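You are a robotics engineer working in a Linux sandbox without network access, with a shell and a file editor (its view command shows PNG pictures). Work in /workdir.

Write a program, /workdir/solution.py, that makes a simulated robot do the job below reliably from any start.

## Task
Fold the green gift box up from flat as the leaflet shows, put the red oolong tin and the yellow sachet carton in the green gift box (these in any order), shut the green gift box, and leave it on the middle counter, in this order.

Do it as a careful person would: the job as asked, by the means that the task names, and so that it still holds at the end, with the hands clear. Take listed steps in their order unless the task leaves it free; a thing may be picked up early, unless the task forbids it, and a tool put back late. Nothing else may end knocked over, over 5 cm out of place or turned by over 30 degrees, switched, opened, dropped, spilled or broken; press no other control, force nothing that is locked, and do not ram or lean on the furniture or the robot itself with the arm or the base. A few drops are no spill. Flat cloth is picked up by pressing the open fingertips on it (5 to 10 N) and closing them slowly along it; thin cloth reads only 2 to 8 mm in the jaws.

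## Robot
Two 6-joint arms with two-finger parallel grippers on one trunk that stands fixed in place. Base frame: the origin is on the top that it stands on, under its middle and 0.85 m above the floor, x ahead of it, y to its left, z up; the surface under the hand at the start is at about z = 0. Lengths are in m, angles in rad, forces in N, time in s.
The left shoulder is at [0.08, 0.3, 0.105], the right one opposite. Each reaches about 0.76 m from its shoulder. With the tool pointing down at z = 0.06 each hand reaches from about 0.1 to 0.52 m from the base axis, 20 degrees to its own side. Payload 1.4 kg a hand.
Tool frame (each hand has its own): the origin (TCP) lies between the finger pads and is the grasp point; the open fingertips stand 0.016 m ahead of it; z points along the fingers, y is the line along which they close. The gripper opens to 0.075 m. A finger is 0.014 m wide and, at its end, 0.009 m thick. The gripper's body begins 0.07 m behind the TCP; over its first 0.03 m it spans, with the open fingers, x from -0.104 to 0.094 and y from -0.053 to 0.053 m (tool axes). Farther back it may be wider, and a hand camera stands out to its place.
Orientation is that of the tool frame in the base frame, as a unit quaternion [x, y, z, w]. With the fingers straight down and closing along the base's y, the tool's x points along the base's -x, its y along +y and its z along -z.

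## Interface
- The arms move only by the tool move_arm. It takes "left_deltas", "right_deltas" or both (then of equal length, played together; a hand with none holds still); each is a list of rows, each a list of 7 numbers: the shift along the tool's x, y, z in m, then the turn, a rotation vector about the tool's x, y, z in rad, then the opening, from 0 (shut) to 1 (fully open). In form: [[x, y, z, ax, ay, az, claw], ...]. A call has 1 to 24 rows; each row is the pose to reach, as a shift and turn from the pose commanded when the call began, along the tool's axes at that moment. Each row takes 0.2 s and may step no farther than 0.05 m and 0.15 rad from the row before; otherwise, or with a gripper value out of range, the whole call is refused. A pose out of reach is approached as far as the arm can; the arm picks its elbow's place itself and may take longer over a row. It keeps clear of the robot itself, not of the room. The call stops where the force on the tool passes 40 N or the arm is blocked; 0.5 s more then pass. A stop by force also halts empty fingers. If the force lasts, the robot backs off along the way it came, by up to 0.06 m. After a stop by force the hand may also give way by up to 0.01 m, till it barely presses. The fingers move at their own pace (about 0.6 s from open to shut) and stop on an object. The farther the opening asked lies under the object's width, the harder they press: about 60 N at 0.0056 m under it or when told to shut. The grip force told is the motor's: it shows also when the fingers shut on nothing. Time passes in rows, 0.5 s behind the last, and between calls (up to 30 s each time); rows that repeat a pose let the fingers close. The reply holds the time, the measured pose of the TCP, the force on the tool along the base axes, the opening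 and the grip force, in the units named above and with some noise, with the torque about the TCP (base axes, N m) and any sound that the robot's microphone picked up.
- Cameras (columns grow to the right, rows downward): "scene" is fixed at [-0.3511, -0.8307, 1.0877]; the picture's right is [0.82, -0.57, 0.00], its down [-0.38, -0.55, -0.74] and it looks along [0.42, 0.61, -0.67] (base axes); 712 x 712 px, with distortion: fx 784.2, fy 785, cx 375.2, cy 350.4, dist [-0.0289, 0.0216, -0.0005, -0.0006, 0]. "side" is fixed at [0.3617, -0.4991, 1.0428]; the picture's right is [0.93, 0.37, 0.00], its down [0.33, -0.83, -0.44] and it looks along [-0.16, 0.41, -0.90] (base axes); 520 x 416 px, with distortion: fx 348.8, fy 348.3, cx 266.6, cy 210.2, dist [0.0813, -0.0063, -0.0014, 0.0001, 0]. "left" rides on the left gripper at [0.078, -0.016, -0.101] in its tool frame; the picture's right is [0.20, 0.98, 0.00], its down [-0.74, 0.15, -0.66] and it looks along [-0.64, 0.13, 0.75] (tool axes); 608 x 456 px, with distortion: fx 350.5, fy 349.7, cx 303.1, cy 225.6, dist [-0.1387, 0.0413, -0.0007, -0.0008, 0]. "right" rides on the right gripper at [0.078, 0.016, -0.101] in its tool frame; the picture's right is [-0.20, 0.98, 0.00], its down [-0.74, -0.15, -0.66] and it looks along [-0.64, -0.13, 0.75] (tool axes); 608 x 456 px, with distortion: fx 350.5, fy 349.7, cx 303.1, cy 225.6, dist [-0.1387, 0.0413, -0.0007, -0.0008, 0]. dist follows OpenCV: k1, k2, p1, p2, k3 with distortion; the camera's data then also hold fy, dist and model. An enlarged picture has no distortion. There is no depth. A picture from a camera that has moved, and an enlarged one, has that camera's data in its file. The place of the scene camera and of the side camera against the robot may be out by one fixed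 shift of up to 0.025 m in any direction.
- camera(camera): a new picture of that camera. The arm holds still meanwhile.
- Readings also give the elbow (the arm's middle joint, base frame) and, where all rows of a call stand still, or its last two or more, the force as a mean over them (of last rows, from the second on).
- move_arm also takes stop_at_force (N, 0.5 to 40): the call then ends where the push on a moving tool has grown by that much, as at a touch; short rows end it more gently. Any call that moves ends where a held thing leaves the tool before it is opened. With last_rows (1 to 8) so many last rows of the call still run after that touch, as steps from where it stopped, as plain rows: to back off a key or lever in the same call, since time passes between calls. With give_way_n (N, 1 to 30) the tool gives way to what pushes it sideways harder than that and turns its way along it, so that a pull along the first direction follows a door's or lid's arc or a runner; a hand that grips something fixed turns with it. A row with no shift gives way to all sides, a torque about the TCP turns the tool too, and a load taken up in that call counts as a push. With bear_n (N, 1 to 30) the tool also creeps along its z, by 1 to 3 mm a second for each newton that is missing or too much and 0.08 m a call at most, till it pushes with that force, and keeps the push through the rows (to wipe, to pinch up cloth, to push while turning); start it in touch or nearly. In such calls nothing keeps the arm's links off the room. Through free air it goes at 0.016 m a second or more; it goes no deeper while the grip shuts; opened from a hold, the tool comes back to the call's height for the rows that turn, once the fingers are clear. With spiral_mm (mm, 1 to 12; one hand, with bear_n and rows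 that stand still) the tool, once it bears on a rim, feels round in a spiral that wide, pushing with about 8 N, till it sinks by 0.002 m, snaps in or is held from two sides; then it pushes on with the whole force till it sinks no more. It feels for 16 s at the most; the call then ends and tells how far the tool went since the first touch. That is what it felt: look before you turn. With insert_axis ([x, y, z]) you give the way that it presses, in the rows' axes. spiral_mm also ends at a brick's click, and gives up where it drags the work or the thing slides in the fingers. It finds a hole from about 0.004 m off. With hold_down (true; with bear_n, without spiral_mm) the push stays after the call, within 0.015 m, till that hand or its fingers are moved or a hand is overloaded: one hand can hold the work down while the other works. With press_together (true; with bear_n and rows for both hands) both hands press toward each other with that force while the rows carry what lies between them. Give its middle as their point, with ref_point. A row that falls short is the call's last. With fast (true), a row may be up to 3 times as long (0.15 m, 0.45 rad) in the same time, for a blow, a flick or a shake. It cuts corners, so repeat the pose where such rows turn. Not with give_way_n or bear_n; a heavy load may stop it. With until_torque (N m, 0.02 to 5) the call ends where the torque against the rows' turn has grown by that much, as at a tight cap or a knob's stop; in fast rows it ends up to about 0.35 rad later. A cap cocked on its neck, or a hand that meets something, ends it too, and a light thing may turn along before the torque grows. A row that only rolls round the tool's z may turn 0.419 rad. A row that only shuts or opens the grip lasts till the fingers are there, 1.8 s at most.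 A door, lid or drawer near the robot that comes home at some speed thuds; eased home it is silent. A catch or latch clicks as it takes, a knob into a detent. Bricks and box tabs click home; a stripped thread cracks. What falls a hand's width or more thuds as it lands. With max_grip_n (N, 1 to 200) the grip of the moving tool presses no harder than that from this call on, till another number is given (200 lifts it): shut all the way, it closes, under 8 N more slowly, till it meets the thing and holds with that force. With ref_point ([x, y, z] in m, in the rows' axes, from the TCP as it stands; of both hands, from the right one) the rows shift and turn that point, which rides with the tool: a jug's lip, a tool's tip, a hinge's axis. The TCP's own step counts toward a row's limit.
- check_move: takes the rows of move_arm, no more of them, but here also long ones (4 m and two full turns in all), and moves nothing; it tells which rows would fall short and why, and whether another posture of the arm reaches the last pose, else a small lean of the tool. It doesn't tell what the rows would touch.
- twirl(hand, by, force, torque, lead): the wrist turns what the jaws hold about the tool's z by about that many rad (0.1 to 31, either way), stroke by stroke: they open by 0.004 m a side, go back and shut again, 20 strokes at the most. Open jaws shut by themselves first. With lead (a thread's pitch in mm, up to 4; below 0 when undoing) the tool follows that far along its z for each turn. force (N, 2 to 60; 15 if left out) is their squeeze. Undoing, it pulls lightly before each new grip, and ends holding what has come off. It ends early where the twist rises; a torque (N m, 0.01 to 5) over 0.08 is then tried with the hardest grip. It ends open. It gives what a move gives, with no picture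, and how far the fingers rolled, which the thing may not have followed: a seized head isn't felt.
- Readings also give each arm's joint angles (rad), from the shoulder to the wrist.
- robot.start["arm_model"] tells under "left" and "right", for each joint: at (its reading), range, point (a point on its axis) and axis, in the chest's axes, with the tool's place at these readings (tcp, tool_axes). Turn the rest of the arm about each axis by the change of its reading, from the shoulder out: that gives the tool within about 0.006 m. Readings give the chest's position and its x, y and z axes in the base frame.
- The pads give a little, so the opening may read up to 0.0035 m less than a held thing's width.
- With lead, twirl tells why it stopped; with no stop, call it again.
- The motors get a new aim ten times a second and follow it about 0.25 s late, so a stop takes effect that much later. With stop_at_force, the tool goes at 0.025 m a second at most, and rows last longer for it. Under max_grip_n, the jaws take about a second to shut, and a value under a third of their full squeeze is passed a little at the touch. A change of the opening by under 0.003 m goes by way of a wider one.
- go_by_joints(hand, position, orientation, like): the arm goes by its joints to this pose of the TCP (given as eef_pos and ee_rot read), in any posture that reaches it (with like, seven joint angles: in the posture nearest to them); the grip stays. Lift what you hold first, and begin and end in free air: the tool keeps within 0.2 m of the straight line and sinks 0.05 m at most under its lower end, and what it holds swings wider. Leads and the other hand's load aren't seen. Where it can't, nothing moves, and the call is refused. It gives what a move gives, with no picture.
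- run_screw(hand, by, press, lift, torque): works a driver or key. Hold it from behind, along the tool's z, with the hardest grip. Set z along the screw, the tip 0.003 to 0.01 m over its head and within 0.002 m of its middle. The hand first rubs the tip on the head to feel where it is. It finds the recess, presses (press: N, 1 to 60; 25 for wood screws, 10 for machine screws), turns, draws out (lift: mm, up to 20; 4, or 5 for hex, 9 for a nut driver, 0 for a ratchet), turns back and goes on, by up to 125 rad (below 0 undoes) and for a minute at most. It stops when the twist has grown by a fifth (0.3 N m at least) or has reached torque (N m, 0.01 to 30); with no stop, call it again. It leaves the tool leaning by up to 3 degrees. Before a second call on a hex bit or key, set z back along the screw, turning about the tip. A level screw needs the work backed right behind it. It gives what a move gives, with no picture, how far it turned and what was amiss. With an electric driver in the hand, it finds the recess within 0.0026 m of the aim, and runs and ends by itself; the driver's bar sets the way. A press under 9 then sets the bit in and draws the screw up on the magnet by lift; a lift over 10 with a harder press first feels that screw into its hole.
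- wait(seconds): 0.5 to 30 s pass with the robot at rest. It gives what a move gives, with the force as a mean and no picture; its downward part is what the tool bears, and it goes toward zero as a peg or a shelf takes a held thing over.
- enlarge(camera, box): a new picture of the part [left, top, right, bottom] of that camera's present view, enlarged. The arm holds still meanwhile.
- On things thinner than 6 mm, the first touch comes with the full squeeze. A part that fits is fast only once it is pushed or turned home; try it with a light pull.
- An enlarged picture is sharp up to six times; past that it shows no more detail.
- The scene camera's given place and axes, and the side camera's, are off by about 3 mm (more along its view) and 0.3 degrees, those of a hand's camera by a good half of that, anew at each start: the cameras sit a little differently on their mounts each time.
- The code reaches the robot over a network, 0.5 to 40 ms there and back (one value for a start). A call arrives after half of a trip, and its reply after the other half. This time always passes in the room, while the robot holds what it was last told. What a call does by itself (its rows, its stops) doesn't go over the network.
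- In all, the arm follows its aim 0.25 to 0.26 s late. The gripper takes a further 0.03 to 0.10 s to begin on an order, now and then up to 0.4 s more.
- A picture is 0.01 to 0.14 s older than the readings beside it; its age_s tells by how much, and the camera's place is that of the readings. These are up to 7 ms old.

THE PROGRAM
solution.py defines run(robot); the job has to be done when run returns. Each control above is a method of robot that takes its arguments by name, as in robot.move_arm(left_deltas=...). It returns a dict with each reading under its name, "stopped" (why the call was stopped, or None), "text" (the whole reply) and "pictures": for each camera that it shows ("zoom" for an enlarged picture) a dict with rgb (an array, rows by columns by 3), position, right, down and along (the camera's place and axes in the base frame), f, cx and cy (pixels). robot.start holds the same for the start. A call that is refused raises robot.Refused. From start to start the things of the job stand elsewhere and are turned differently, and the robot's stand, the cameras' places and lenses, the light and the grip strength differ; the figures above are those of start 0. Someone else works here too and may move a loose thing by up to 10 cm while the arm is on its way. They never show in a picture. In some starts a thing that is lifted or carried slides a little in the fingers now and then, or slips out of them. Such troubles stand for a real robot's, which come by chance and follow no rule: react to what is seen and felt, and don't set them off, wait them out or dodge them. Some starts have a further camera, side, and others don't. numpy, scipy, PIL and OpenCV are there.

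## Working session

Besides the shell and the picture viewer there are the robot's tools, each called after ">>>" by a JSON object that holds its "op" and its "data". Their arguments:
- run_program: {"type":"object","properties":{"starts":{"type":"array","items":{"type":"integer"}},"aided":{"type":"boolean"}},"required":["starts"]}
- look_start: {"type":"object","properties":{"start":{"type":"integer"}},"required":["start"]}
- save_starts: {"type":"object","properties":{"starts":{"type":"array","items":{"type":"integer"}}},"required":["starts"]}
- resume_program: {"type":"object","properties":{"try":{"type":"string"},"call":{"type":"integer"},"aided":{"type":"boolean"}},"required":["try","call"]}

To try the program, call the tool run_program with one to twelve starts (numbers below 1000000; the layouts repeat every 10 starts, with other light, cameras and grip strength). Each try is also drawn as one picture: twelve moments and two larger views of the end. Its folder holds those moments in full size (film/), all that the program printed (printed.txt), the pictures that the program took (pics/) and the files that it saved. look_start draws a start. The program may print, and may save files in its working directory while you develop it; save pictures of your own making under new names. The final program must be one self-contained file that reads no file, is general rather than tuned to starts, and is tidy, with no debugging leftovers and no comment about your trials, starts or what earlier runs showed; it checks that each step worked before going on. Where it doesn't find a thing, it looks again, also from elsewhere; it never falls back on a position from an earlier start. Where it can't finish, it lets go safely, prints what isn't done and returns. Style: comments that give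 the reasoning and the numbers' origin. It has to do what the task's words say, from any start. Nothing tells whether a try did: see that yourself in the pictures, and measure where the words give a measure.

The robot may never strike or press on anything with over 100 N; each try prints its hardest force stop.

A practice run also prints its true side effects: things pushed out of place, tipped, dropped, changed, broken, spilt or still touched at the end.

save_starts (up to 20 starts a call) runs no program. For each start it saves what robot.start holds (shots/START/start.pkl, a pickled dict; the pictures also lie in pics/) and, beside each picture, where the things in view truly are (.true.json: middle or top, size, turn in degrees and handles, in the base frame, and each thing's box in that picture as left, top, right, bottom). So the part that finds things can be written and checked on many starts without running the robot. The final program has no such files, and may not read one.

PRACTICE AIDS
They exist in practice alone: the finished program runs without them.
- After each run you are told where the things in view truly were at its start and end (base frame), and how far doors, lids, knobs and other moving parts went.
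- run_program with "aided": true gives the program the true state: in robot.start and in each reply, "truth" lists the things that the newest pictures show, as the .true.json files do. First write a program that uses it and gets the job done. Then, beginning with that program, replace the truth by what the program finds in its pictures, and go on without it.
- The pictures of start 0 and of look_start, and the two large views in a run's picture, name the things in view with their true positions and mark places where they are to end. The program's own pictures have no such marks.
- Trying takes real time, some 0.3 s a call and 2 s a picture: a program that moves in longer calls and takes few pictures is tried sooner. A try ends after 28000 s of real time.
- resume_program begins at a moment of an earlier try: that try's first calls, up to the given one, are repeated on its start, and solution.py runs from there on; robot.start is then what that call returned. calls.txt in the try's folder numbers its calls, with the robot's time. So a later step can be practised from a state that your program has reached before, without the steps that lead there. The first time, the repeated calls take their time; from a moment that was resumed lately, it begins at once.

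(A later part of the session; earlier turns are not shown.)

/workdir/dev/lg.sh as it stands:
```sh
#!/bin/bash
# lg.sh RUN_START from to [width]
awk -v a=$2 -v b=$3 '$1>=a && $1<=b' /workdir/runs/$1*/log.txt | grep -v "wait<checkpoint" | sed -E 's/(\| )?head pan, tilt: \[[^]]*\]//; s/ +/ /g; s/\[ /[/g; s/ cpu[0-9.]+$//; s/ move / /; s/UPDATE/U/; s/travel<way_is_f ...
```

```bash
cd /workdir; cat src/e_bench.py
```

```text
# ---------------------------------------------------------------------------------- looking and holding

HAND_AT = {1: 'left', -1: 'right'}
SHUT_TIP = grid((-7, 7), (-8, 8), [16])    # corners of the shut fingertips, as the task gives them


def against(angles, panel, point, R, opening=0, anchor=TIP):
    """The pose (box frame) that has the fingers just touch a panel's outer face, near a point of the blank."""
    T = fold(angles)[panel]
    tool = at(apply(T, [*point, 0]), R, anchor)
    u, v, z = apply(inv(T) @ tool, fingers(opening)).T
    beside, radii = lookup(OUTSIDE[NAMES.index(panel)], u, v), RADII[:IN_FINGERS]
    depth = z + np.sqrt(np.maximum(radii ** 2 - beside ** 2, 0))
    return pose(-T[:3, 2] * np.max(depth[beside < radii], initial=0)) @ tool


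def inward(angles, panel):
    """The way (box frame) in which a push folds this panel."""
    return fold(angles)[panel][:3, 2]


def rim(angles, box=np.eye(4)):
    """Points every 9 mm along the cut edges."""
    return carry(stacked(fold(angles, box))[RIM_PANEL[::3]], RIM_POINT[::3])


def standing(point, R):
    """Shut fingertips with their lowest corner on the level of that point."""
    return up(R[2] @ TIP - np.min(SHUT_TIP @ R[2])) @ at(point, R)


class Bench(Motion):
    """What all steps share: finding things, choosing where to look from, and holding the box."""

    def __init__(self, robot):
        super().__init__(robot)
        self.holder = None    # the hand that holds the box, and where
        self.packed = []

    def box(self):
        return flat(*self.world.state[[0, 1, 5]])

    def before_leaflet(self, distance, most):
        """An x that keeps this distance from the leaflet's foot."""
        return min(most, self.world.leaflet[0] - distance) if self.world.leaflet else most

    def follow(self, hand, *ways, box=None, **options):
        """Like move, with poses and forces in the box's frame."""
        B = self.box() if box is None else box
        self.move(hand, *[(None if T is None else B @ T, opening, None if force is None else B[:3, :3] @ force)
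                          for T, opening, force in map(as_way, ways)], **options)

    def parking(self, hand):
        """Out of the way; stretched out, an arm also hides less from the fixed cameras."""
        options = [at([x, 340 * SIGN[hand], 95], aimed(0, 0, 180)) for x in (370, 300, 230)]
        return options[np.argmax(np.minimum(self.room(hand, [self.posture(hand, T)[0] for T in options], OPEN), 35))]

    def park(self, *hands):
        for hand in hands:
            T = self.parking(hand)
            if np.any(np.greater(gap(self.tool(hand), T), (25, 10))):
                self.travel(hand, T)

    # Looking.

    def viewpoints(self, hand, target, room=18):
        """Poses with room to spare whose camera has the target in the half of its picture above the fingers."""
        options = []
        for azimuth, elevation, distance in grid(range(0, 360, 30), (32, 46, 60), (230, 290)):
            R = aimed(azimuth + 180, 64 - elevation, azimuth)    # the target lies 26 degrees off the fingers' line
            eye = target + distance * turn(np.cross(heading(azimuth), Z), elevation) @ heading(azimuth)
            T = at(eye, R, self.mounts[hand][:3, 3])
            q, margin = self.posture(hand, T)
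            if margin > .16:
                options.append((T, q))
        if not options:
            return []
        spare = self.room(hand, [q for _, q in options], self.arms[hand].opening)
        return [option for option, left in zip(options, spare) if left > room]

    def sight(self, hand, T, points, poses, others):
        """The rays from this hand's camera, were the tool at T, to the points; zero for those it can't see."""
        wide = self.wide[hand]
        wide.pose = T @ self.mounts[hand]
        rays = points - wide.pose[:3, 3]
        far = norm(rays, axis=1)
        rays, pixels = rays / far[:, None], wide.pixels(points)
        seen = (pixels > 25).all(1) & (pixels < wide.size - 25).all(1) & (cast(poses, wide.pose[:3, 3], rays)[0] > far - 6)
        centres = np.r_[apply(T, np.r_[fingers(self.width(hand)), PALM[:20, :3]]), others] - wide.pose[:3, 3]
        radii, along = np.r_[RADII[:IN_FINGERS + 20], RADII] + 4, rays @ centres.T
        seen &= ~np.any((np.sum(centres ** 2, 1) - along ** 2 < radii ** 2) & (along > 0) & (along < far[:, None]), 1)
        return rays * seen[:, None]

    def face(self, hand, target, points, worth, used=(), room=18):
        """Takes the hand's camera to where the rays to these points are worth most, and not near a posture used
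        before. It stays where it is if that is nearly as good."""
        poses, others = fold(self.world.angles, self.world.box), self.body(OTHER[hand])[0]
        here = self.tool(hand), self.posture(hand, self.tool(hand))[0]
        options = [here] + self.viewpoints(hand, target, room)
        merit = np.array([worth(self.sight(hand, T, points, poses, others)) for T, _ in options]) + 1e-6
        merit = merit / merit.max() - [.15 * (i > 0) + .1 * norm(q - here[1]) for i, (_, q) in enumerate(options)]
        merit += [min([1.3] + [norm(q - old) for old in used]) for _, q in options]
        for best in np.argsort(-merit)[:3]:
            if best == 0 or self.way_is_free(hand, options[best][0]):
                break
        return self.posture(hand, self.tool(hand))[0]

    def way_is_free(self, hand, T):
        try:
            self.travel(hand, T)
        except Blocked:
            return False
        return True

    def look(self, hands=(), ranges=(), earlier=()):
        """Fits the box to enlarged pictures of the fixed cameras and to those of these hands."""
        corners = outlines(fold(self.world.angles, self.world.box)).reshape(-1, 3)
        close = [*earlier, *[self.view(hand) for hand in hands]]
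        known = self.world.state.copy(), self.world.covariance.copy()
        views = [self.view(source, corners) for source in self.fixed]
        self.world.update(views + close, dict(ranges))
        if self.world.agreement < POOR_FIT:    # it may have been moved out of the enlarged part
            self.world.state, self.world.covariance = known
            self.world.update([self.view(source, corners, 130) for source in self.fixed] + close, dict(ranges), anew=True)
        return close

    def inspect(self, hand, outcomes):
        """Measures creases after a step. outcomes gives the least, the likely and the largest angle of each."""
        self.world.expect(angles={name: likely for name, (_, likely, _) in outcomes.items()})
        ranges = {name: (low, high) for name, (low, _, high) in outcomes.items()}
        wanted = list(outcomes)[:2]    # the others merely may have changed on the way
        views, used, panels = [], [], RIM_PANEL[::3]
        for _ in range(3):
            frames = stacked(fold(self.world.angles, self.world.box))[panels]
            points, groups = carry(frames, RIM_POINT[::3]), [panels == NAMES.index(name) for name in wanted]

            def worth(rays):    # a panel's turn shows best in rays along it
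                shows = np.sum(np.cross(rays, frames[:, :3, 2]) ** 2, 1)
                return sum(np.sqrt(shows[group].sum()) for group in groups) + .25 * np.sqrt(rays.any(1).sum())

            used.append(self.face(hand, points[np.any(groups, 0)].mean(0), points, worth, used))
            views = self.look([hand], ranges, views)
            if self.world.agreement > POOR_FIT and all(self.world.spread(name) < 4 for name in wanted):
                return

    def approach(self, hand, T, standoff, opening):
        """Stands off a pose of the box's frame, and makes sure that the box and its panels there are where they were."""
        B, before = self.box(), rim(self.world.angles)
        self.travel(hand, B @ pose(standoff) @ T, opening)
        self.look([hand])
        shifts = length(rim(self.world.angles) - before)[length(before - apply(T, TIP)) < 45]
        if np.any(np.greater(gap(B, self.box()), (15, 7))) or shifts.max(initial=0) > 9 or self.world.agreement < POOR_FIT:
            raise Trouble('the box is not as it was')
        self.follow(hand, pose(standoff) @ T)

    def get_bearings(self):
        """Finds the blank, and calibrates each arm with its camera's pictures of it from varied postures."""
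        world = self.world
        world.find_blank([self.wide[source] for source in self.fixed])
        views = [world.beyond_blank(view) for view in self.wide.values()]
        world.find_leaflet(views)
        for hand in HANDS:    # straight back from where the leaflet and the wall are
            T = self.tool(hand)
            self.move(hand, pose([min(0, 250 - T[0, 3]), 0, 0]) @ T, step=35)
        if world.agreement < GOOD_FIT:
            world.find_blank([self.view(source) for source in self.fixed])
        if world.agreement < POOR_FIT:
            raise Trouble('the flat green box is not to be seen')
        for hand in HANDS:
            used, good = [], 0
            for u, v in [(200, 0), (150, 100), (0, -150), (150, -100), (0, 150), (-60, 0)] * 2:
                points = apply(world.box, RIM_POINT[::3])
                # Until an arm is calibrated it may be 25 mm off, and the blank's place as much again.
                q = self.face(hand, apply(world.box, [u, v, 0]), points,
                              lambda rays: min(rays.any(1).sum(), 60), used, room=50 if good < 2 else 28)
                if any(norm(q - old) < .2 for old in used):
                    continue
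                used.append(q)
                view = self.view(hand)
                if world.calibrate(view):
                    views.append(world.beyond_blank(view))
                    good += 1
                elif len(used) % 2 == 0:
                    self.look(ranges={})
                if good == 6:
                    break
            if good < 3:
                raise Trouble(f'the {hand} arm could not be calibrated')
            self.park(hand)
        self.look()
        wide = [self.view(source) for source in self.fixed]
        world.find_leaflet(views + [world.beyond_blank(view) for view in wide])
        for name in ITEMS:
            self.note_item(name, world.find_item(wide, name))

    def note_item(self, name, T):
        self.world.items.pop(name, None)
        if T is not None:
            self.world.items[name] = T

    def locate(self, name, hand=None):
        """Looks for an item where it was, then over the whole counter, and then with the hands' cameras too."""
        close, T = [self.view(hand)] if hand else [], self.world.items.get(name)
        if T is not None:
            T = self.world.find_item(close + [self.view(source, T[None, :3, 3], 170) for source in self.fixed], name)
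        if T is None:
            T = self.world.find_item(close + [self.view(source) for source in self.fixed], name)
        for x, y in grid((260, 130), (-200, 200, -400, 400)):
            if T is None:
                searcher, spots = HAND_AT[np.sign(y)], grid((-60, 0, 60), (-60, 0, 60), [10]) + [x, y, 0]
                self.face(searcher, np.array([x, y, 0]), spots, lambda rays: rays.any(1).sum())
                T = self.world.find_item([self.view(source) for source in (searcher, *self.fixed)], name)
        self.note_item(name, T)
        if T is None:
            raise Trouble(f'the {name} is not to be seen')
        return T

    # Holding. The card is too light to stay put while a crease is bent.

    def holds(self, hand, where):
        return self.holder == (hand, where)

    def pin(self, hand, point, R, force):
        """Presses the shut fingertips on a panel that lies flat."""
        if self.holds(hand, point):
            return
        self.release()
        T = standing([*point, CARD], R)
        self.approach(hand, T, 14 * Z, 0)
        self.holder = hand, point
        T = self.box() @ T
        self.move(hand, way(up(self.feel({hand: T})[hand]) @ T, force=-force * Z))

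    def pinch(self, hand, T, where, standoff=35, opening=28):
        """Slides the open jaws over a panel and shuts them. T is in the box's frame."""
        self.release()
        self.approach(hand, T, -standoff * T[:3, 2], opening)
        self.follow(hand, T, step=10)
        self.shut_on_card(hand, T, where)

    def shut_on_card(self, hand, T, where, **options):
        self.holder = hand, where
        self.follow(hand, way(T, 0), rest=4, **options)
        if not .7 < self.width(hand) < 7:    # the pads give, so 3 mm of card read less
            raise Trouble(f'the jaws missed the {where}')

    def hold_front(self, hand, to, force=9):
        """Pinches the front wall from one side, sets it upright, slides the box to a place and presses it down."""
        side = SIGN[hand]
        along = 34 if 'outer' + LETTER[side] in self.world.locked else 48    # clear of a finished side wall

        def grip(angle):
            return about(HINGE['front'][0], HINGE['front'][1] * (angle - 90)) @ at(
                [-HALF_DEPTH, side * along, 39], aimed(270, 38, 90, side))

        if not self.holds(hand, 'front wall'):
            self.pinch(hand, grip(self.world.angles['front']), 'front wall')
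        elif gap(self.box(), to)[0] < 25:
            return
        self.follow(hand, way(grip(89), force=-2 * Z), way(force=-force * Z), box=to, step=12, twist=2.3, rest=1)
        self.world.expect(to, {'front': 89})
        self.look()

    def release(self):
        if self.holder:
            (hand, where), self.holder = self.holder, None
            self.withdraw(hand, *((28, 45) if isinstance(where, str) else (0, 22)))

    def withdraw(self, hand, opening, distance):
        """Ends any push, opens the jaws and draws the fingers back along their length, as far as the arm can."""
        T = self.tool(hand)
        while distance > 5 and self.posture(hand, T @ up(-distance))[1] < .03:
            distance -= 5
        self.move(hand, way(T, force=NIL), way(opening=opening), *[way()] * (2 * (opening > 0)), T @ up(-distance), step=12)
```

```bash
cd /workdir; dev/lg.sh 086_start114 600 700 230; echo; dev/lg.sh 086_start116 636 730 230
```

```text
 601 956.5 U[scsiri] fit 0.82 n0 box [239.5 21.1 0. ] err [0.5 1.1 0. ] F 87 B 90 tuck 40 feL 89 beL 89 wL 95 oL 90 tL 83 iL 96 feR 89 beR 89 wR 100 oR 90 tR 83 iR 96
 602 958.0 ====== shut_lid cpu 98
 603 960.8 hold_front<shut_lid l11 F[-4 4 4] w2.6 g53 {box245,-19,-18}
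 605 960.8 U[scsi] fit 0.87 n0 box [245.1 -18. -17.9] err [0.1 1. 0.1] F 90 B 90 tuck 40 feL 89 beL 89 wL 95 oL 90 tL 83 iL 96 feR 89 beR 89 wR 100 oR 90 tR 83 iR 96
 606 963.3 withdraw<release<shut_lid l8 F[-1 -1 -3] w28.6 g0 
 607 969.0 take_route<travel<park<shut_lid l24 F[-5 0 -3] w28.6 g0 
 608 969.9 take_route<travel<park<shut_lid l2 F[-5 -2 -2] w28.6 g0 
 610 969.9 U[scsi] fit 0.90 n0 box [244.9 -18.4 -17.9] err [-0.1 0.6 0.1] F 90 B 90 tuck 40 feL 89 beL 89 wL 96 oL 91 tL 83 iL 96 feR 89 beR 89 wR 100 oR 90 tR 83 iR 96
 611 973.4 take_route<travel<approach<shut_lid r11 F[-5 -4 -5] w39.4 g0 
 614 973.4 U[scsiri] fit 0.93 n0 box [244.9 -18.2 -17.9] err [-0.1 0.8 0.1] F 90 B 91 tuck 41 feL 89 beL 89 wL 96 oL 92 tL 83 iL 96 feR 89 beR 89 wR 101 oR 90 tR 83 iR 96
 615 974.6 approach<shut_lid r1 F[-4 -3 -5] w39.4 g0 
 616 980.5 shut_lid r24 F[3 4 5] w37.2 g2 {lid34 tuck107}
 617 983.3 shut_lid r9 F[-1 2 4] w36.1 g2 {box254,-22,-17 F91 lid68 tuck81}
 618 984.6 shut_lid r4 F[0 -1 4] w32.2 g1 {lid78 tuck69}
 619 986.4 shut_lid r6 F[0 -6 -1] w70.5 g1 {lid73 tuck60}
 620 988.5 shut_lid r8 F[-1 -4 10] w70.4 g2 {lid86 tuck43}
 621 992.1 wait wait<shut_lid 
 622 994.8 shut_lid r11 F[0 -1 -3] w70.1 g0 {lid52 tuck47}
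 623 996.7 take_route<face<inspect<shut_lid r6 F[1 4 3] w70.1 g0 
 626 996.7 U[scsiri] fit 0.83 n0 box [255.5 -22.2 -17.5] err [-0.5 0.8 -0.5] F 91 B 93 lid 48 tuck 89(47!) feL 89 beL 89 wL 90(94) oL 90 tL 83 iL 96 feR 89 beR 89 wR 98 oR 89 tR 83 iR 96
 627 999.3 take_route<face<inspect<shut_lid r6 F[0 0 -3] w70.1 g0 
 630 999.3 U[scsiriri] fit 0.91 n0 box [255.8 -21.8 -17.1] err [-0.2 1.2 -0.1] F 90 B 93 lid 49 tuck 47 feL 89 beL 89 wL 90(94) oL 90 tL 83 iL 96 feR 89 beR 89 wR 101 oR 90 tR 83 iR 96
 631 1001.1 ====== shut_lid cpu 102
 633 1001.1 U[scsi] fit 0.86 n0 box [256. -21.9 -16.9] err [-0. 1.1 0.1] F 91 B 93 lid 49 tuck 47 feL 89 beL 89 wL 90(94) oL 90 tL 83 iL 96 feR 89 beR 89 wR 101 oR 91 tR 83 iR 96
 634 1004.2 take_route<travel<approach<shut_lid r9 F[0 -1 3] w46.3 g0 
 637 1004.2 U[scsiri] fit 0.90 n0 box [256.1 -22.6 -17.2] err [0.1 0.4 -0.2] F 91 B 93 lid 49 tuck 47 feL 89 beL 89 wL 90(94) oL 90 tL 83 iL 96 feR 89 beR 89 wR 101 oR 90 tR 83 iR 96
 638 1005.4 approach<shut_lid r1 F[0 0 -2] w46.3 g0 
 639 1009.5 shut_lid r18 F[0 -1 2] w36.3 g1 {box285,-30,-15 lid71 tuck60}
 640 1010.9 shut_lid r4 F[0 0 3] w31.4 g0 {lid76}
 641 1012.6 shut_lid r6 F[0 -5 -2] w69.6 g0 {box295,-33,-15 lid70}
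 642 1014.9 shut_lid r8 F[0 -3 1] w69.6 g0 {lid82}
 643 1018.4 wait wait<shut_lid 
 644 1021.2 shut_lid r11 F[0 1 -2] w69.6 g0 {box300,-33,-16 lid52}
 645 1025.4 take_route<face<inspect<shut_lid r17 F[-2 -4 -3] w69.6 g0 
 648 1025.4 U[scsiri] fit 0.85 n0 box [299.5 -32.4 -15.9] err [-0.5 0.6 0.1] F 91 B 93 lid 90(52!) tuck 89(60!) feL 89 beL 89 wL 90(94) oL 90 tL 83 iL 96 feR 89 beR 89 wR 90(99!) oR 90 tR 83 iR 96
 649 1030.0 take_route<face<inspect<shut_lid r12 F[1 2 2] w69.6 g0 
 652 1030.0 U[scsiriri] fit 0.86 n0 box [299.1 -32.4 -15.9] err [-0.9 0.6 0.1] F 90 B 92 lid 51 tuck 62 feL 89 beL 89 wL 90(94) oL 90 tL 83 iL 96 feR 89 beR 89 wR 90(99!) oR 90 tR 83 iR 96
 653 1031.8 ====== shut_lid cpu 105
 655 1031.8 U[scsi] fit 0.90 n0 box [298.9 -33.2 -15.9] err [-1.1 -0.2 0.1] F 90 B 93 lid 50 tuck 62 feL 89 beL 89 wL 90(94) oL 90 tL 83 iL 96 feR 89 beR 89 wR 90(99!) oR 90 tR 83 iR 96
 656 1034.4 take_route<travel<approach<shut_lid r7 F[0 0 2] w52.6 g0 
 659 1034.4 U[scsiri] fit 0.78 n0 box [299.6 -32.5 -16. ] err [-0.4 0.5 0. ] F 90 B 93 lid 50 tuck 64(60) feL 89 beL 89 wL 90(94) oL 90 tL 83 iL 96 feR 89 beR 89 wR 90(99!) oR 90 tR 83 iR 96
 660 1035.7 approach<shut_lid r1 F[-2 -5 -4] w52.6 g0 
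 661 1039.5 shut_lid r16 F[2 5 2] w36.3 g0 {box328,-40,-14 lid72}
 662 1040.8 shut_lid r4 F[0 0 3] w31.8 g0 {lid78}
 663 1042.5 shut_lid r6 F[-2 -4 -2] w70.1 g0 {box338,-42,-12 lid71}
 664 1044.7 shut_lid r8 F[0 -2 1] w70.1 g0 {lid81}
 665 1048.2 wait wait<shut_lid 
 666 1051.0 shut_lid r11 F[0 0 -5] w70.0 g0 {lid52}
 667 1055.9 take_route<face<inspect<shut_lid r21 F[-3 -5 -4] w70.0 g0 
 670 1055.9 U[scsiri] fit 0.71 n0 box [337. -40.4 -11.2] err [-2. 0.6 0.8] F 89 B 98(91) lid 44(52) tuck 58 feL 89 beL 89 wL 90(94) oL 90 tL 83 iL 96 feR 89 beR 89 wR 102(99) oR 90 tR 83 iR 96
 671 1058.0 ====== shut_lid cpu 108
 673 1058.0 U[scsi] fit 0.83 n0 box [338. -40.5 -12.1] err [-1. 0.5 -0.1] F 91 B 99(91!) lid 44(52) tuck 58 feL 89 beL 89 wL 90(94) oL 90 tL 83 iL 96 feR 89 beR 89 wR 102(99) oR 90 tR 83 iR 96
 674 1063.5 take_route<travel<approach<shut_lid r21 F[-1 1 3] w51.6 g0 
 677 1063.5 U[scsiri] fit 0.77 n0 box [337.8 -41. -12. ] err [-1.2 0. -0. ] F 91 B 99(91) lid 42(52!) tuck 79(60!) feL 89 beL 89 wL 90(94) oL 90 tL 83 iL 96 feR 89 beR 89 wR 102(99) oR 90 tR 83 iR 96
 678 1065.3 approach<shut_lid r1 F[2 4 2] w51.6 g0 
 679 1069.5 shut_lid r16 F[0 1 0] w36.5 g0 {box354,-47,0 lid71 tuck67}
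 680 1071.4 shut_lid r4 F[1 1 2] w31.3 g0 {lid79 tuck60}
 681 1073.1 shut_lid r6 F[-2 -3 -1] w69.4 g0 
 682 1075.2 shut_lid r8 F[-5 -2 12] w69.9 g1 {lid87 tuck40}
 683 1078.8 wait wait<shut_lid {tuck37}
 684 1081.5 shut_lid r11 F[1 0 -4] w69.4 g0 {lid53 tuck47}
 685 1085.9 take_route<face<inspect<shut_lid r18 F[-3 -4 -3] w69.4 g0 {tuck52}
 688 1085.9 U[scsiri] fit 0.70 n0 box [353.4 -47.9 0.3] err [-0.6 0.1 -0.7] F 91 B 99(91) lid 90(53!) tuck 89(52!) feL 89 beL 89 wL 90(94) oL 90 tL 83 iL 96 feR 89 beR 89 wR 90(99!) oR 90 tR 83 iR 96
 689 1090.6 take_route<face<inspect<shut_lid r12 F[2 2 3] w69.4 g0 
 692 1090.6 U[scsiriri] fit 0.81 n0 box [353.2 -47.6 0.5] err [-0.8 0.4 -0.5] F 90 B 100(91!) lid 43(53!) tuck 89(52!) feL 89 beL 89 wL 90(94) oL 91 tL 83 iL 96 feR 89 beR 89 wR 90(99!) oR 89 tR 83 iR 96
 693 1093.3 take_route<face<inspect<shut_lid r6 F[-5 0 -4] w69.4 g0 
 696 1093.3 U[scsiririri] fit 0.77 n0 box [353.5 -47.5 0.6] err [-0.5 0.5 -0.4] F 91 B 94 lid 51 tuck 56(52) feL 89 beL 89 wL 90(94) oL 91 tL 83 iL 96 feR 89 beR 89 wR 98 oR 90 tR 83 iR 96
 697 1095.2 ====== shut_lid cpu 113
 699 1095.2 U[scsi] fit 0.76 n0 box [353.3 -47.6 0.5] err [-0.7 0.4 -0.5] F 91 B 94 lid 52 tuck 56(52) feL 89 beL 89 wL 90(94) oL 91 tL 83 iL 96 feR 89 beR 89 wR 98 oR 90 tR 83 iR 96
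 700 1098.0 take_route<travel<approach<shut_lid r7 F[0 1 3] w50.4 g0 

 637 1008.9 U[scsiri] fit 0.92 n0 box [240.2 30. 2.1] err [-5.8 0. 0.1] F 89 B 91 tuck 41 feL 89 beL 89 wL 100 oL 90 tL 83(88) iL 96(92) feR 89 beR 89 wR 99 oR 90 tR 83 iR 96
 638 1010.5 ====== shut_lid cpu 103
 639 1013.2 hold_front<shut_lid l11 F[-4 2 1] w2.4 g53 {box253,-20,-19}
 641 1013.2 U[scsi] fit 0.95 n0 box [248.1 -20.1 -19.3] err [-4.9 -0.1 -0.3] F 89 B 90 tuck 41 feL 89 beL 89 wL 100 oL 90 tL 83(88) iL 96(92) feR 89 beR 89 wR 98 oR 90 tR 83 iR 96
 642 1015.7 withdraw<release<shut_lid l8 F[-2 -1 -3] w28.5 g0 
 643 1021.4 take_route<travel<park<shut_lid l24 F[-2 -1 0] w28.5 g0 
 645 1021.4 U[scsi] fit 0.94 n0 box [248.7 -18.5 -19. ] err [-5.3 -0.5 -0. ] F 89 B 90 tuck 41 feL 89 beL 89 wL 100 oL 89 tL 83(88) iL 96(92) feR 89 beR 89 wR 98 oR 90 tR 83 iR 96
 646 1025.1 take_route<travel<approach<shut_lid r12 F[-2 -1 2] w39.7 g0 
 649 1025.1 U[scsiri] fit 0.91 n0 box [248.8 -18.6 -19. ] err [-5.2 -0.6 -0. ] F 89 B 90 tuck 40 feL 89 beL 89 wL 100 oL 90 tL 83(88) iL 96(92) feR 89 beR 89 wR 98 oR 91 tR 83 iR 96
 650 1026.3 approach<shut_lid r1 F[1 2 3] w39.7 g0 
 651 1032.0 shut_lid r24 F[-4 -4 -1] w36.5 g2 stopped in row 24 (right hand): the held thing left the tool; the commanded pose is now the measured one {lid32 tuck106}
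 652 1035.1 shut_lid l10 F[2 1 1] w28.5 g0 r10 F[-2 -4 -1] w36.2 g3 {box260,-20,-19 lid69 tuck86}
 653 1036.9 shut_lid r4 F[0 -1 1] w31.5 g1 {lid80 tuck69}
 654 1038.7 shut_lid r6 F[-1 -4 -1] w70.4 g0 {box263,-21,-19 lid74 tuck60}
 655 1040.8 shut_lid r8 F[-5 0 14] w70.2 g1 {lid86 tuck35}
 656 1044.3 wait wait<shut_lid 
 657 1047.1 shut_lid r11 F[0 0 -3] w70.3 g0 {lid52 tuck47}
 658 1049.5 take_route<face<inspect<shut_lid r6 F[2 4 4] w69.6 g1 {box265,-38,-17 lid67 tuck5}
 659 1050.3 go_b face<inspect<shut_lid r0 F[0 4 4] w69.6 g2 
 662 1050.3 U[scsiri] fit 0.89 n0 box [259.3 -38.2 -16.8] err [-5.7 -0.2 0.2] F 89 B 91 lid 68 tuck 5 feL 89 beL 89 wL 90(98!) oL 90 tL 83(88) iL 96(92) feR 89 beR 89 wR 90(98) oR 91 tR 83 iR 96
 663 1052.5 ====== shut_lid cpu 106
 665 1052.5 U[scsi] fit 0.88 n0 box [259. -38.2 -16.7] err [-6. -0.2 0.3] F 89 B 91 lid 69 tuck 2 feL 89 beL 89 wL 90(98!) oL 90 tL 83(88) iL 96(92) feR 89 beR 89 wR 90(98) oR 91 tR 83 iR 96
 666 1055.8 take_route<travel<approach<shut_lid r24 F[-1 0 3] w16.0 g2 stopped in row 9 (right hand): the held thing left the tool; the commanded pose is now the measured one {box272,-18,-31 lid53 tuck-28}
 667 1060.1 take_route<travel<approach<shut_lid l19 F[3 1 1] w28.5 g0 r19 F[0 1 3] w15.4 g0 {box292,-37,-21 lid60 tuck4}
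 668 1060.9 go_b travel<approach<shut_lid r0 F[0 -4 -2] w15.4 g0 {lid52}
 671 1060.9 U[scsiri] fit 0.86 n0 box [286.7 -37.4 -21.3] err [-5.3 -0.4 -0.3] F 90 B 92 lid 52 tuck 2 feL 89 beL 89 wL 90(98!) oL 90 tL 83(88) iL 96(92) feR 89 beR 89 wR 90(98) oR 91 tR 83 iR 96
 671 1060.9 TROUBLE the box is not as it was shut_lid:2087>approach:1408
 672 1063.0 let_go<recover<recover l1 F[-6 -1 -2] w28.5 g0 
 673 1064.9 withdraw<let_go<recover<recover l7 F[0 0 -2] w53.4 g0 
 674 1065.7 let_go<recover<recover r1 F[0 -1 0] w15.4 g0 
 675 1067.6 withdraw<let_go<recover<recover r7 F[2 -1 -2] w40.8 g0 
 676 1068.5 take_route<travel<park<let_go<recover<recover l2 F[2 1 2] w53.4 g0 
 677 1069.3 go_b travel<park<let_go<recover<recover l0 F[4 0 0] w53.4 g0 
 678 1074.4 take_route<travel<park<let_go<recover<recover r20 F[-4 0 -1] w40.8 g0 
 679 1078.0 take_route<face<recover<recover l12 F[1 -4 2] w53.4 g0 
 680 1081.0 take_route<face<recover<recover r12 F[2 0 2] w40.8 g0 
 684 1081.0 U[scsileri] fit 0.86 n0 box [286.7 -37.3 -21.3] err [-5.3 -0.3 -0.3] F 90 B 92 lid 51 tuck 2 feL 89 beL 89 wL 99 oL 90 tL 83(88) iL 96(92) feR 89 beR 89 wR 98 oR 91 tR 83 iR 96
 685 1085.1 take_route<travel<park<recover<recover l12 F[-4 -2 -2] w53.4 g0 
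 686 1088.3 take_route<travel<park<recover<recover r13 F[-6 0 -2] w40.8 g0 
 687 1089.3 ====== shut_lid cpu 111
 689 1089.3 U[scsi] fit 0.90 n0 box [286.5 -37.3 -21.2] err [-5.5 -0.3 -0.2] F 90 B 93 lid 51 tuck 2 feL 89 beL 89 wL 99 oL 90 tL 83(88) iL 96(92) feR 89 beR 89 wR 99 oR 91 tR 83 iR 96
 690 1094.1 take_route<travel<approach<shut_lid r19 F[1 3 1] w15.3 g0 
 693 1094.1 U[scsiri] fit 0.89 n0 box [286.6 -37.3 -21.2] err [-5.4 -0.3 -0.2] F 90 B 92 lid 53 tuck -2(4) feL 89 beL 89 wL 99 oL 89 tL 83(88) iL 96(92) feR 89 beR 89 wR 100 oR 91 tR 83 iR 96
 694 1095.3 approach<shut_lid r1 F[2 4 2] w15.3 g0 
 695 1099.8 shut_lid r20 F[2 1 3] w36.5 g0 {lid83}
 696 1101.7 shut_lid r4 F[-3 -2 13] w31.8 g0 {lid88 tuck-1}
 697 1103.4 shut_lid r6 F[-4 -2 19] w70.0 g0 {box283,-32,-19^30 tuck-9}
 698 1105.0 shut_lid r8 F[-7 -4 15] w70.0 g0 stops so far: 1, the hardest at 48 N | stopped in row 6 (right hand): the force on the tool passed its limit at 48 N (the readings are from after the stop); the commanded pose is now th
 698 1105.0 TROUBLE stopped in row 6 (right hand): the force on the tool passed its limit at 48 N (the readings are from after the stop); the commanded pose is now the measured one shut_lid:2091>follow:1305>move:1056>move_together
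 699 1105.7 let_go<recover<recover l1 F[3 -1 0] w53.4 g0 stops so far: 1, the hardest at 48 N 
 700 1107.7 withdraw<let_go<recover<recover l7 F[-5 0 -3] w75.0 g0 stops so far: 1, the hardest at 48 N 
 701 1108.4 let_go<recover<recover r1 F[-2 -2 9] w70.0 g0 stops so far: 1, the hardest at 48 N 
 702 1110.3 withdraw<let_go<recover<recover r7 F[2 0 -3] w75.1 g0 stops so far: 1, the hardest at 48 N {box282,-31,-19^35 lid74 tuck-4}
 703 1111.3 take_route<travel<park<let_go<recover<recover l2 F[4 0 2] w75.0 g0 stops so far: 1, the hardest at 48 N 
 704 1112.0 go_b travel<park<let_go<recover<recover l0 F[2 1 -1] w75.0 g0 stops so far: 1, the hardest at 48 N 
 705 1118.6 take_route<travel<park<let_go<recover<recover r24 F[-6 -2 -3] w75.1 g0 stops so far: 1, the hardest at 48 N {box292,-35,-19 lid54 tuck1}
 706 1119.7 take_route<travel<park<let_go<recover<recover r3 F[-6 2 -2] w75.1 g0 stops so far: 1, the hardest at 48 N 
 707 1120.4 go_b travel<park<let_go<recover<recover r0 F[1 0 -3] w75.1 g0 stops so far: 1, the hardest at 48 N 
 708 1124.1 take_route<face<recover<recover l13 F[-2 4 -4] w75.0 g0 stops so far: 1, the hardest at 48 N 
 709 1127.4 take_route<face<recover<recover r12 F[3 0 4] w75.1 g0 stops so far: 1, the hardest at 48 N 
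 713 1127.4 U[scsileri] fit 0.82 n0 box [286.8 -35.3 -18.9] err [-5.2 -0.3 0.1] F 89 B 93 lid 54 feL 89 beL 89 wL 99 oL 90 tL 83(88) iL 96(92) feR 89 beR 89 wR 99 oR 91 tR 83 iR 96
 714 1131.7 take_route<travel<park<recover<recover l13 F[0 -1 2] w75.0 g0 stops so far: 1, the hardest at 48 N 
 715 1134.8 take_route<travel<park<recover<recover r13 F[-6 0 -3] w75.1 g0 stops so far: 1, the hardest at 48 N 
 716 1135.9 ====== shut_lid cpu 115
 718 1135.9 U[scsi] fit 0.91 n0 box [286.8 -35.3 -18.8] err [-5.2 -0.3 0.2] F 89 B 93 lid 53 feL 89 beL 89 wL 99 oL 90 tL 83(88) iL 96(92) feR 89 beR 89 wR 99 oR 91 tR 83 iR 96
 719 1140.7 take_route<travel<approach<shut_lid r19 F[1 2 0] w12.5 g0 stops so far: 1, the hardest at 48 N 
 722 1140.7 U[scsiri] fit 0.86 n0 box [286.9 -35.2 -18.7] err [-5.1 -0.2 0.3] F 89 B 93 lid 56 tuck -8(1!) feL 89 beL 89 wL 99 oL 90 tL 83(88) iL 96(92) feR 89 beR 89 wR 99 oR 91 tR 83 iR 96
 723 1142.0 approach<shut_lid r1 F[2 4 2] w12.5 g0 stops so far: 1, the hardest at 48 N 
 724 1146.6 shut_lid r18 F[-1 3 2] w55.1 g0 stops so far: 1, the hardest at 48 N {box296,-36,-19 lid84}
 725 1148.9 shut_lid r6 F[0 0 8] w31.6 g0 stops so far: 1, the hardest at 48 N {lid88}
 726 1150.6 shut_lid r6 F[-4 -2 12] w70.0 g0 stops so far: 1, the hardest at 48 N {box289,-33,-19^32 tuck-4}
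 727 1152.7 shut_lid r8 F[-6 -5 13] w69.9 g0 stops so far: 2, the hardest at 52 N | stopped in row 7 (right hand): the force on the tool passed its limit at 52 N (the readings are from after the stop); the commanded pose is now th
 727 1152.7 TROUBLE stopped in row 7 (right hand): the force on the tool passed its limit at 52 N (the readings are from after the stop); the commanded pose is now the measured one shut_lid:2091>follow:1305>move:1056>move_together
 727 1152.7 END ['the lid is not shut']
```

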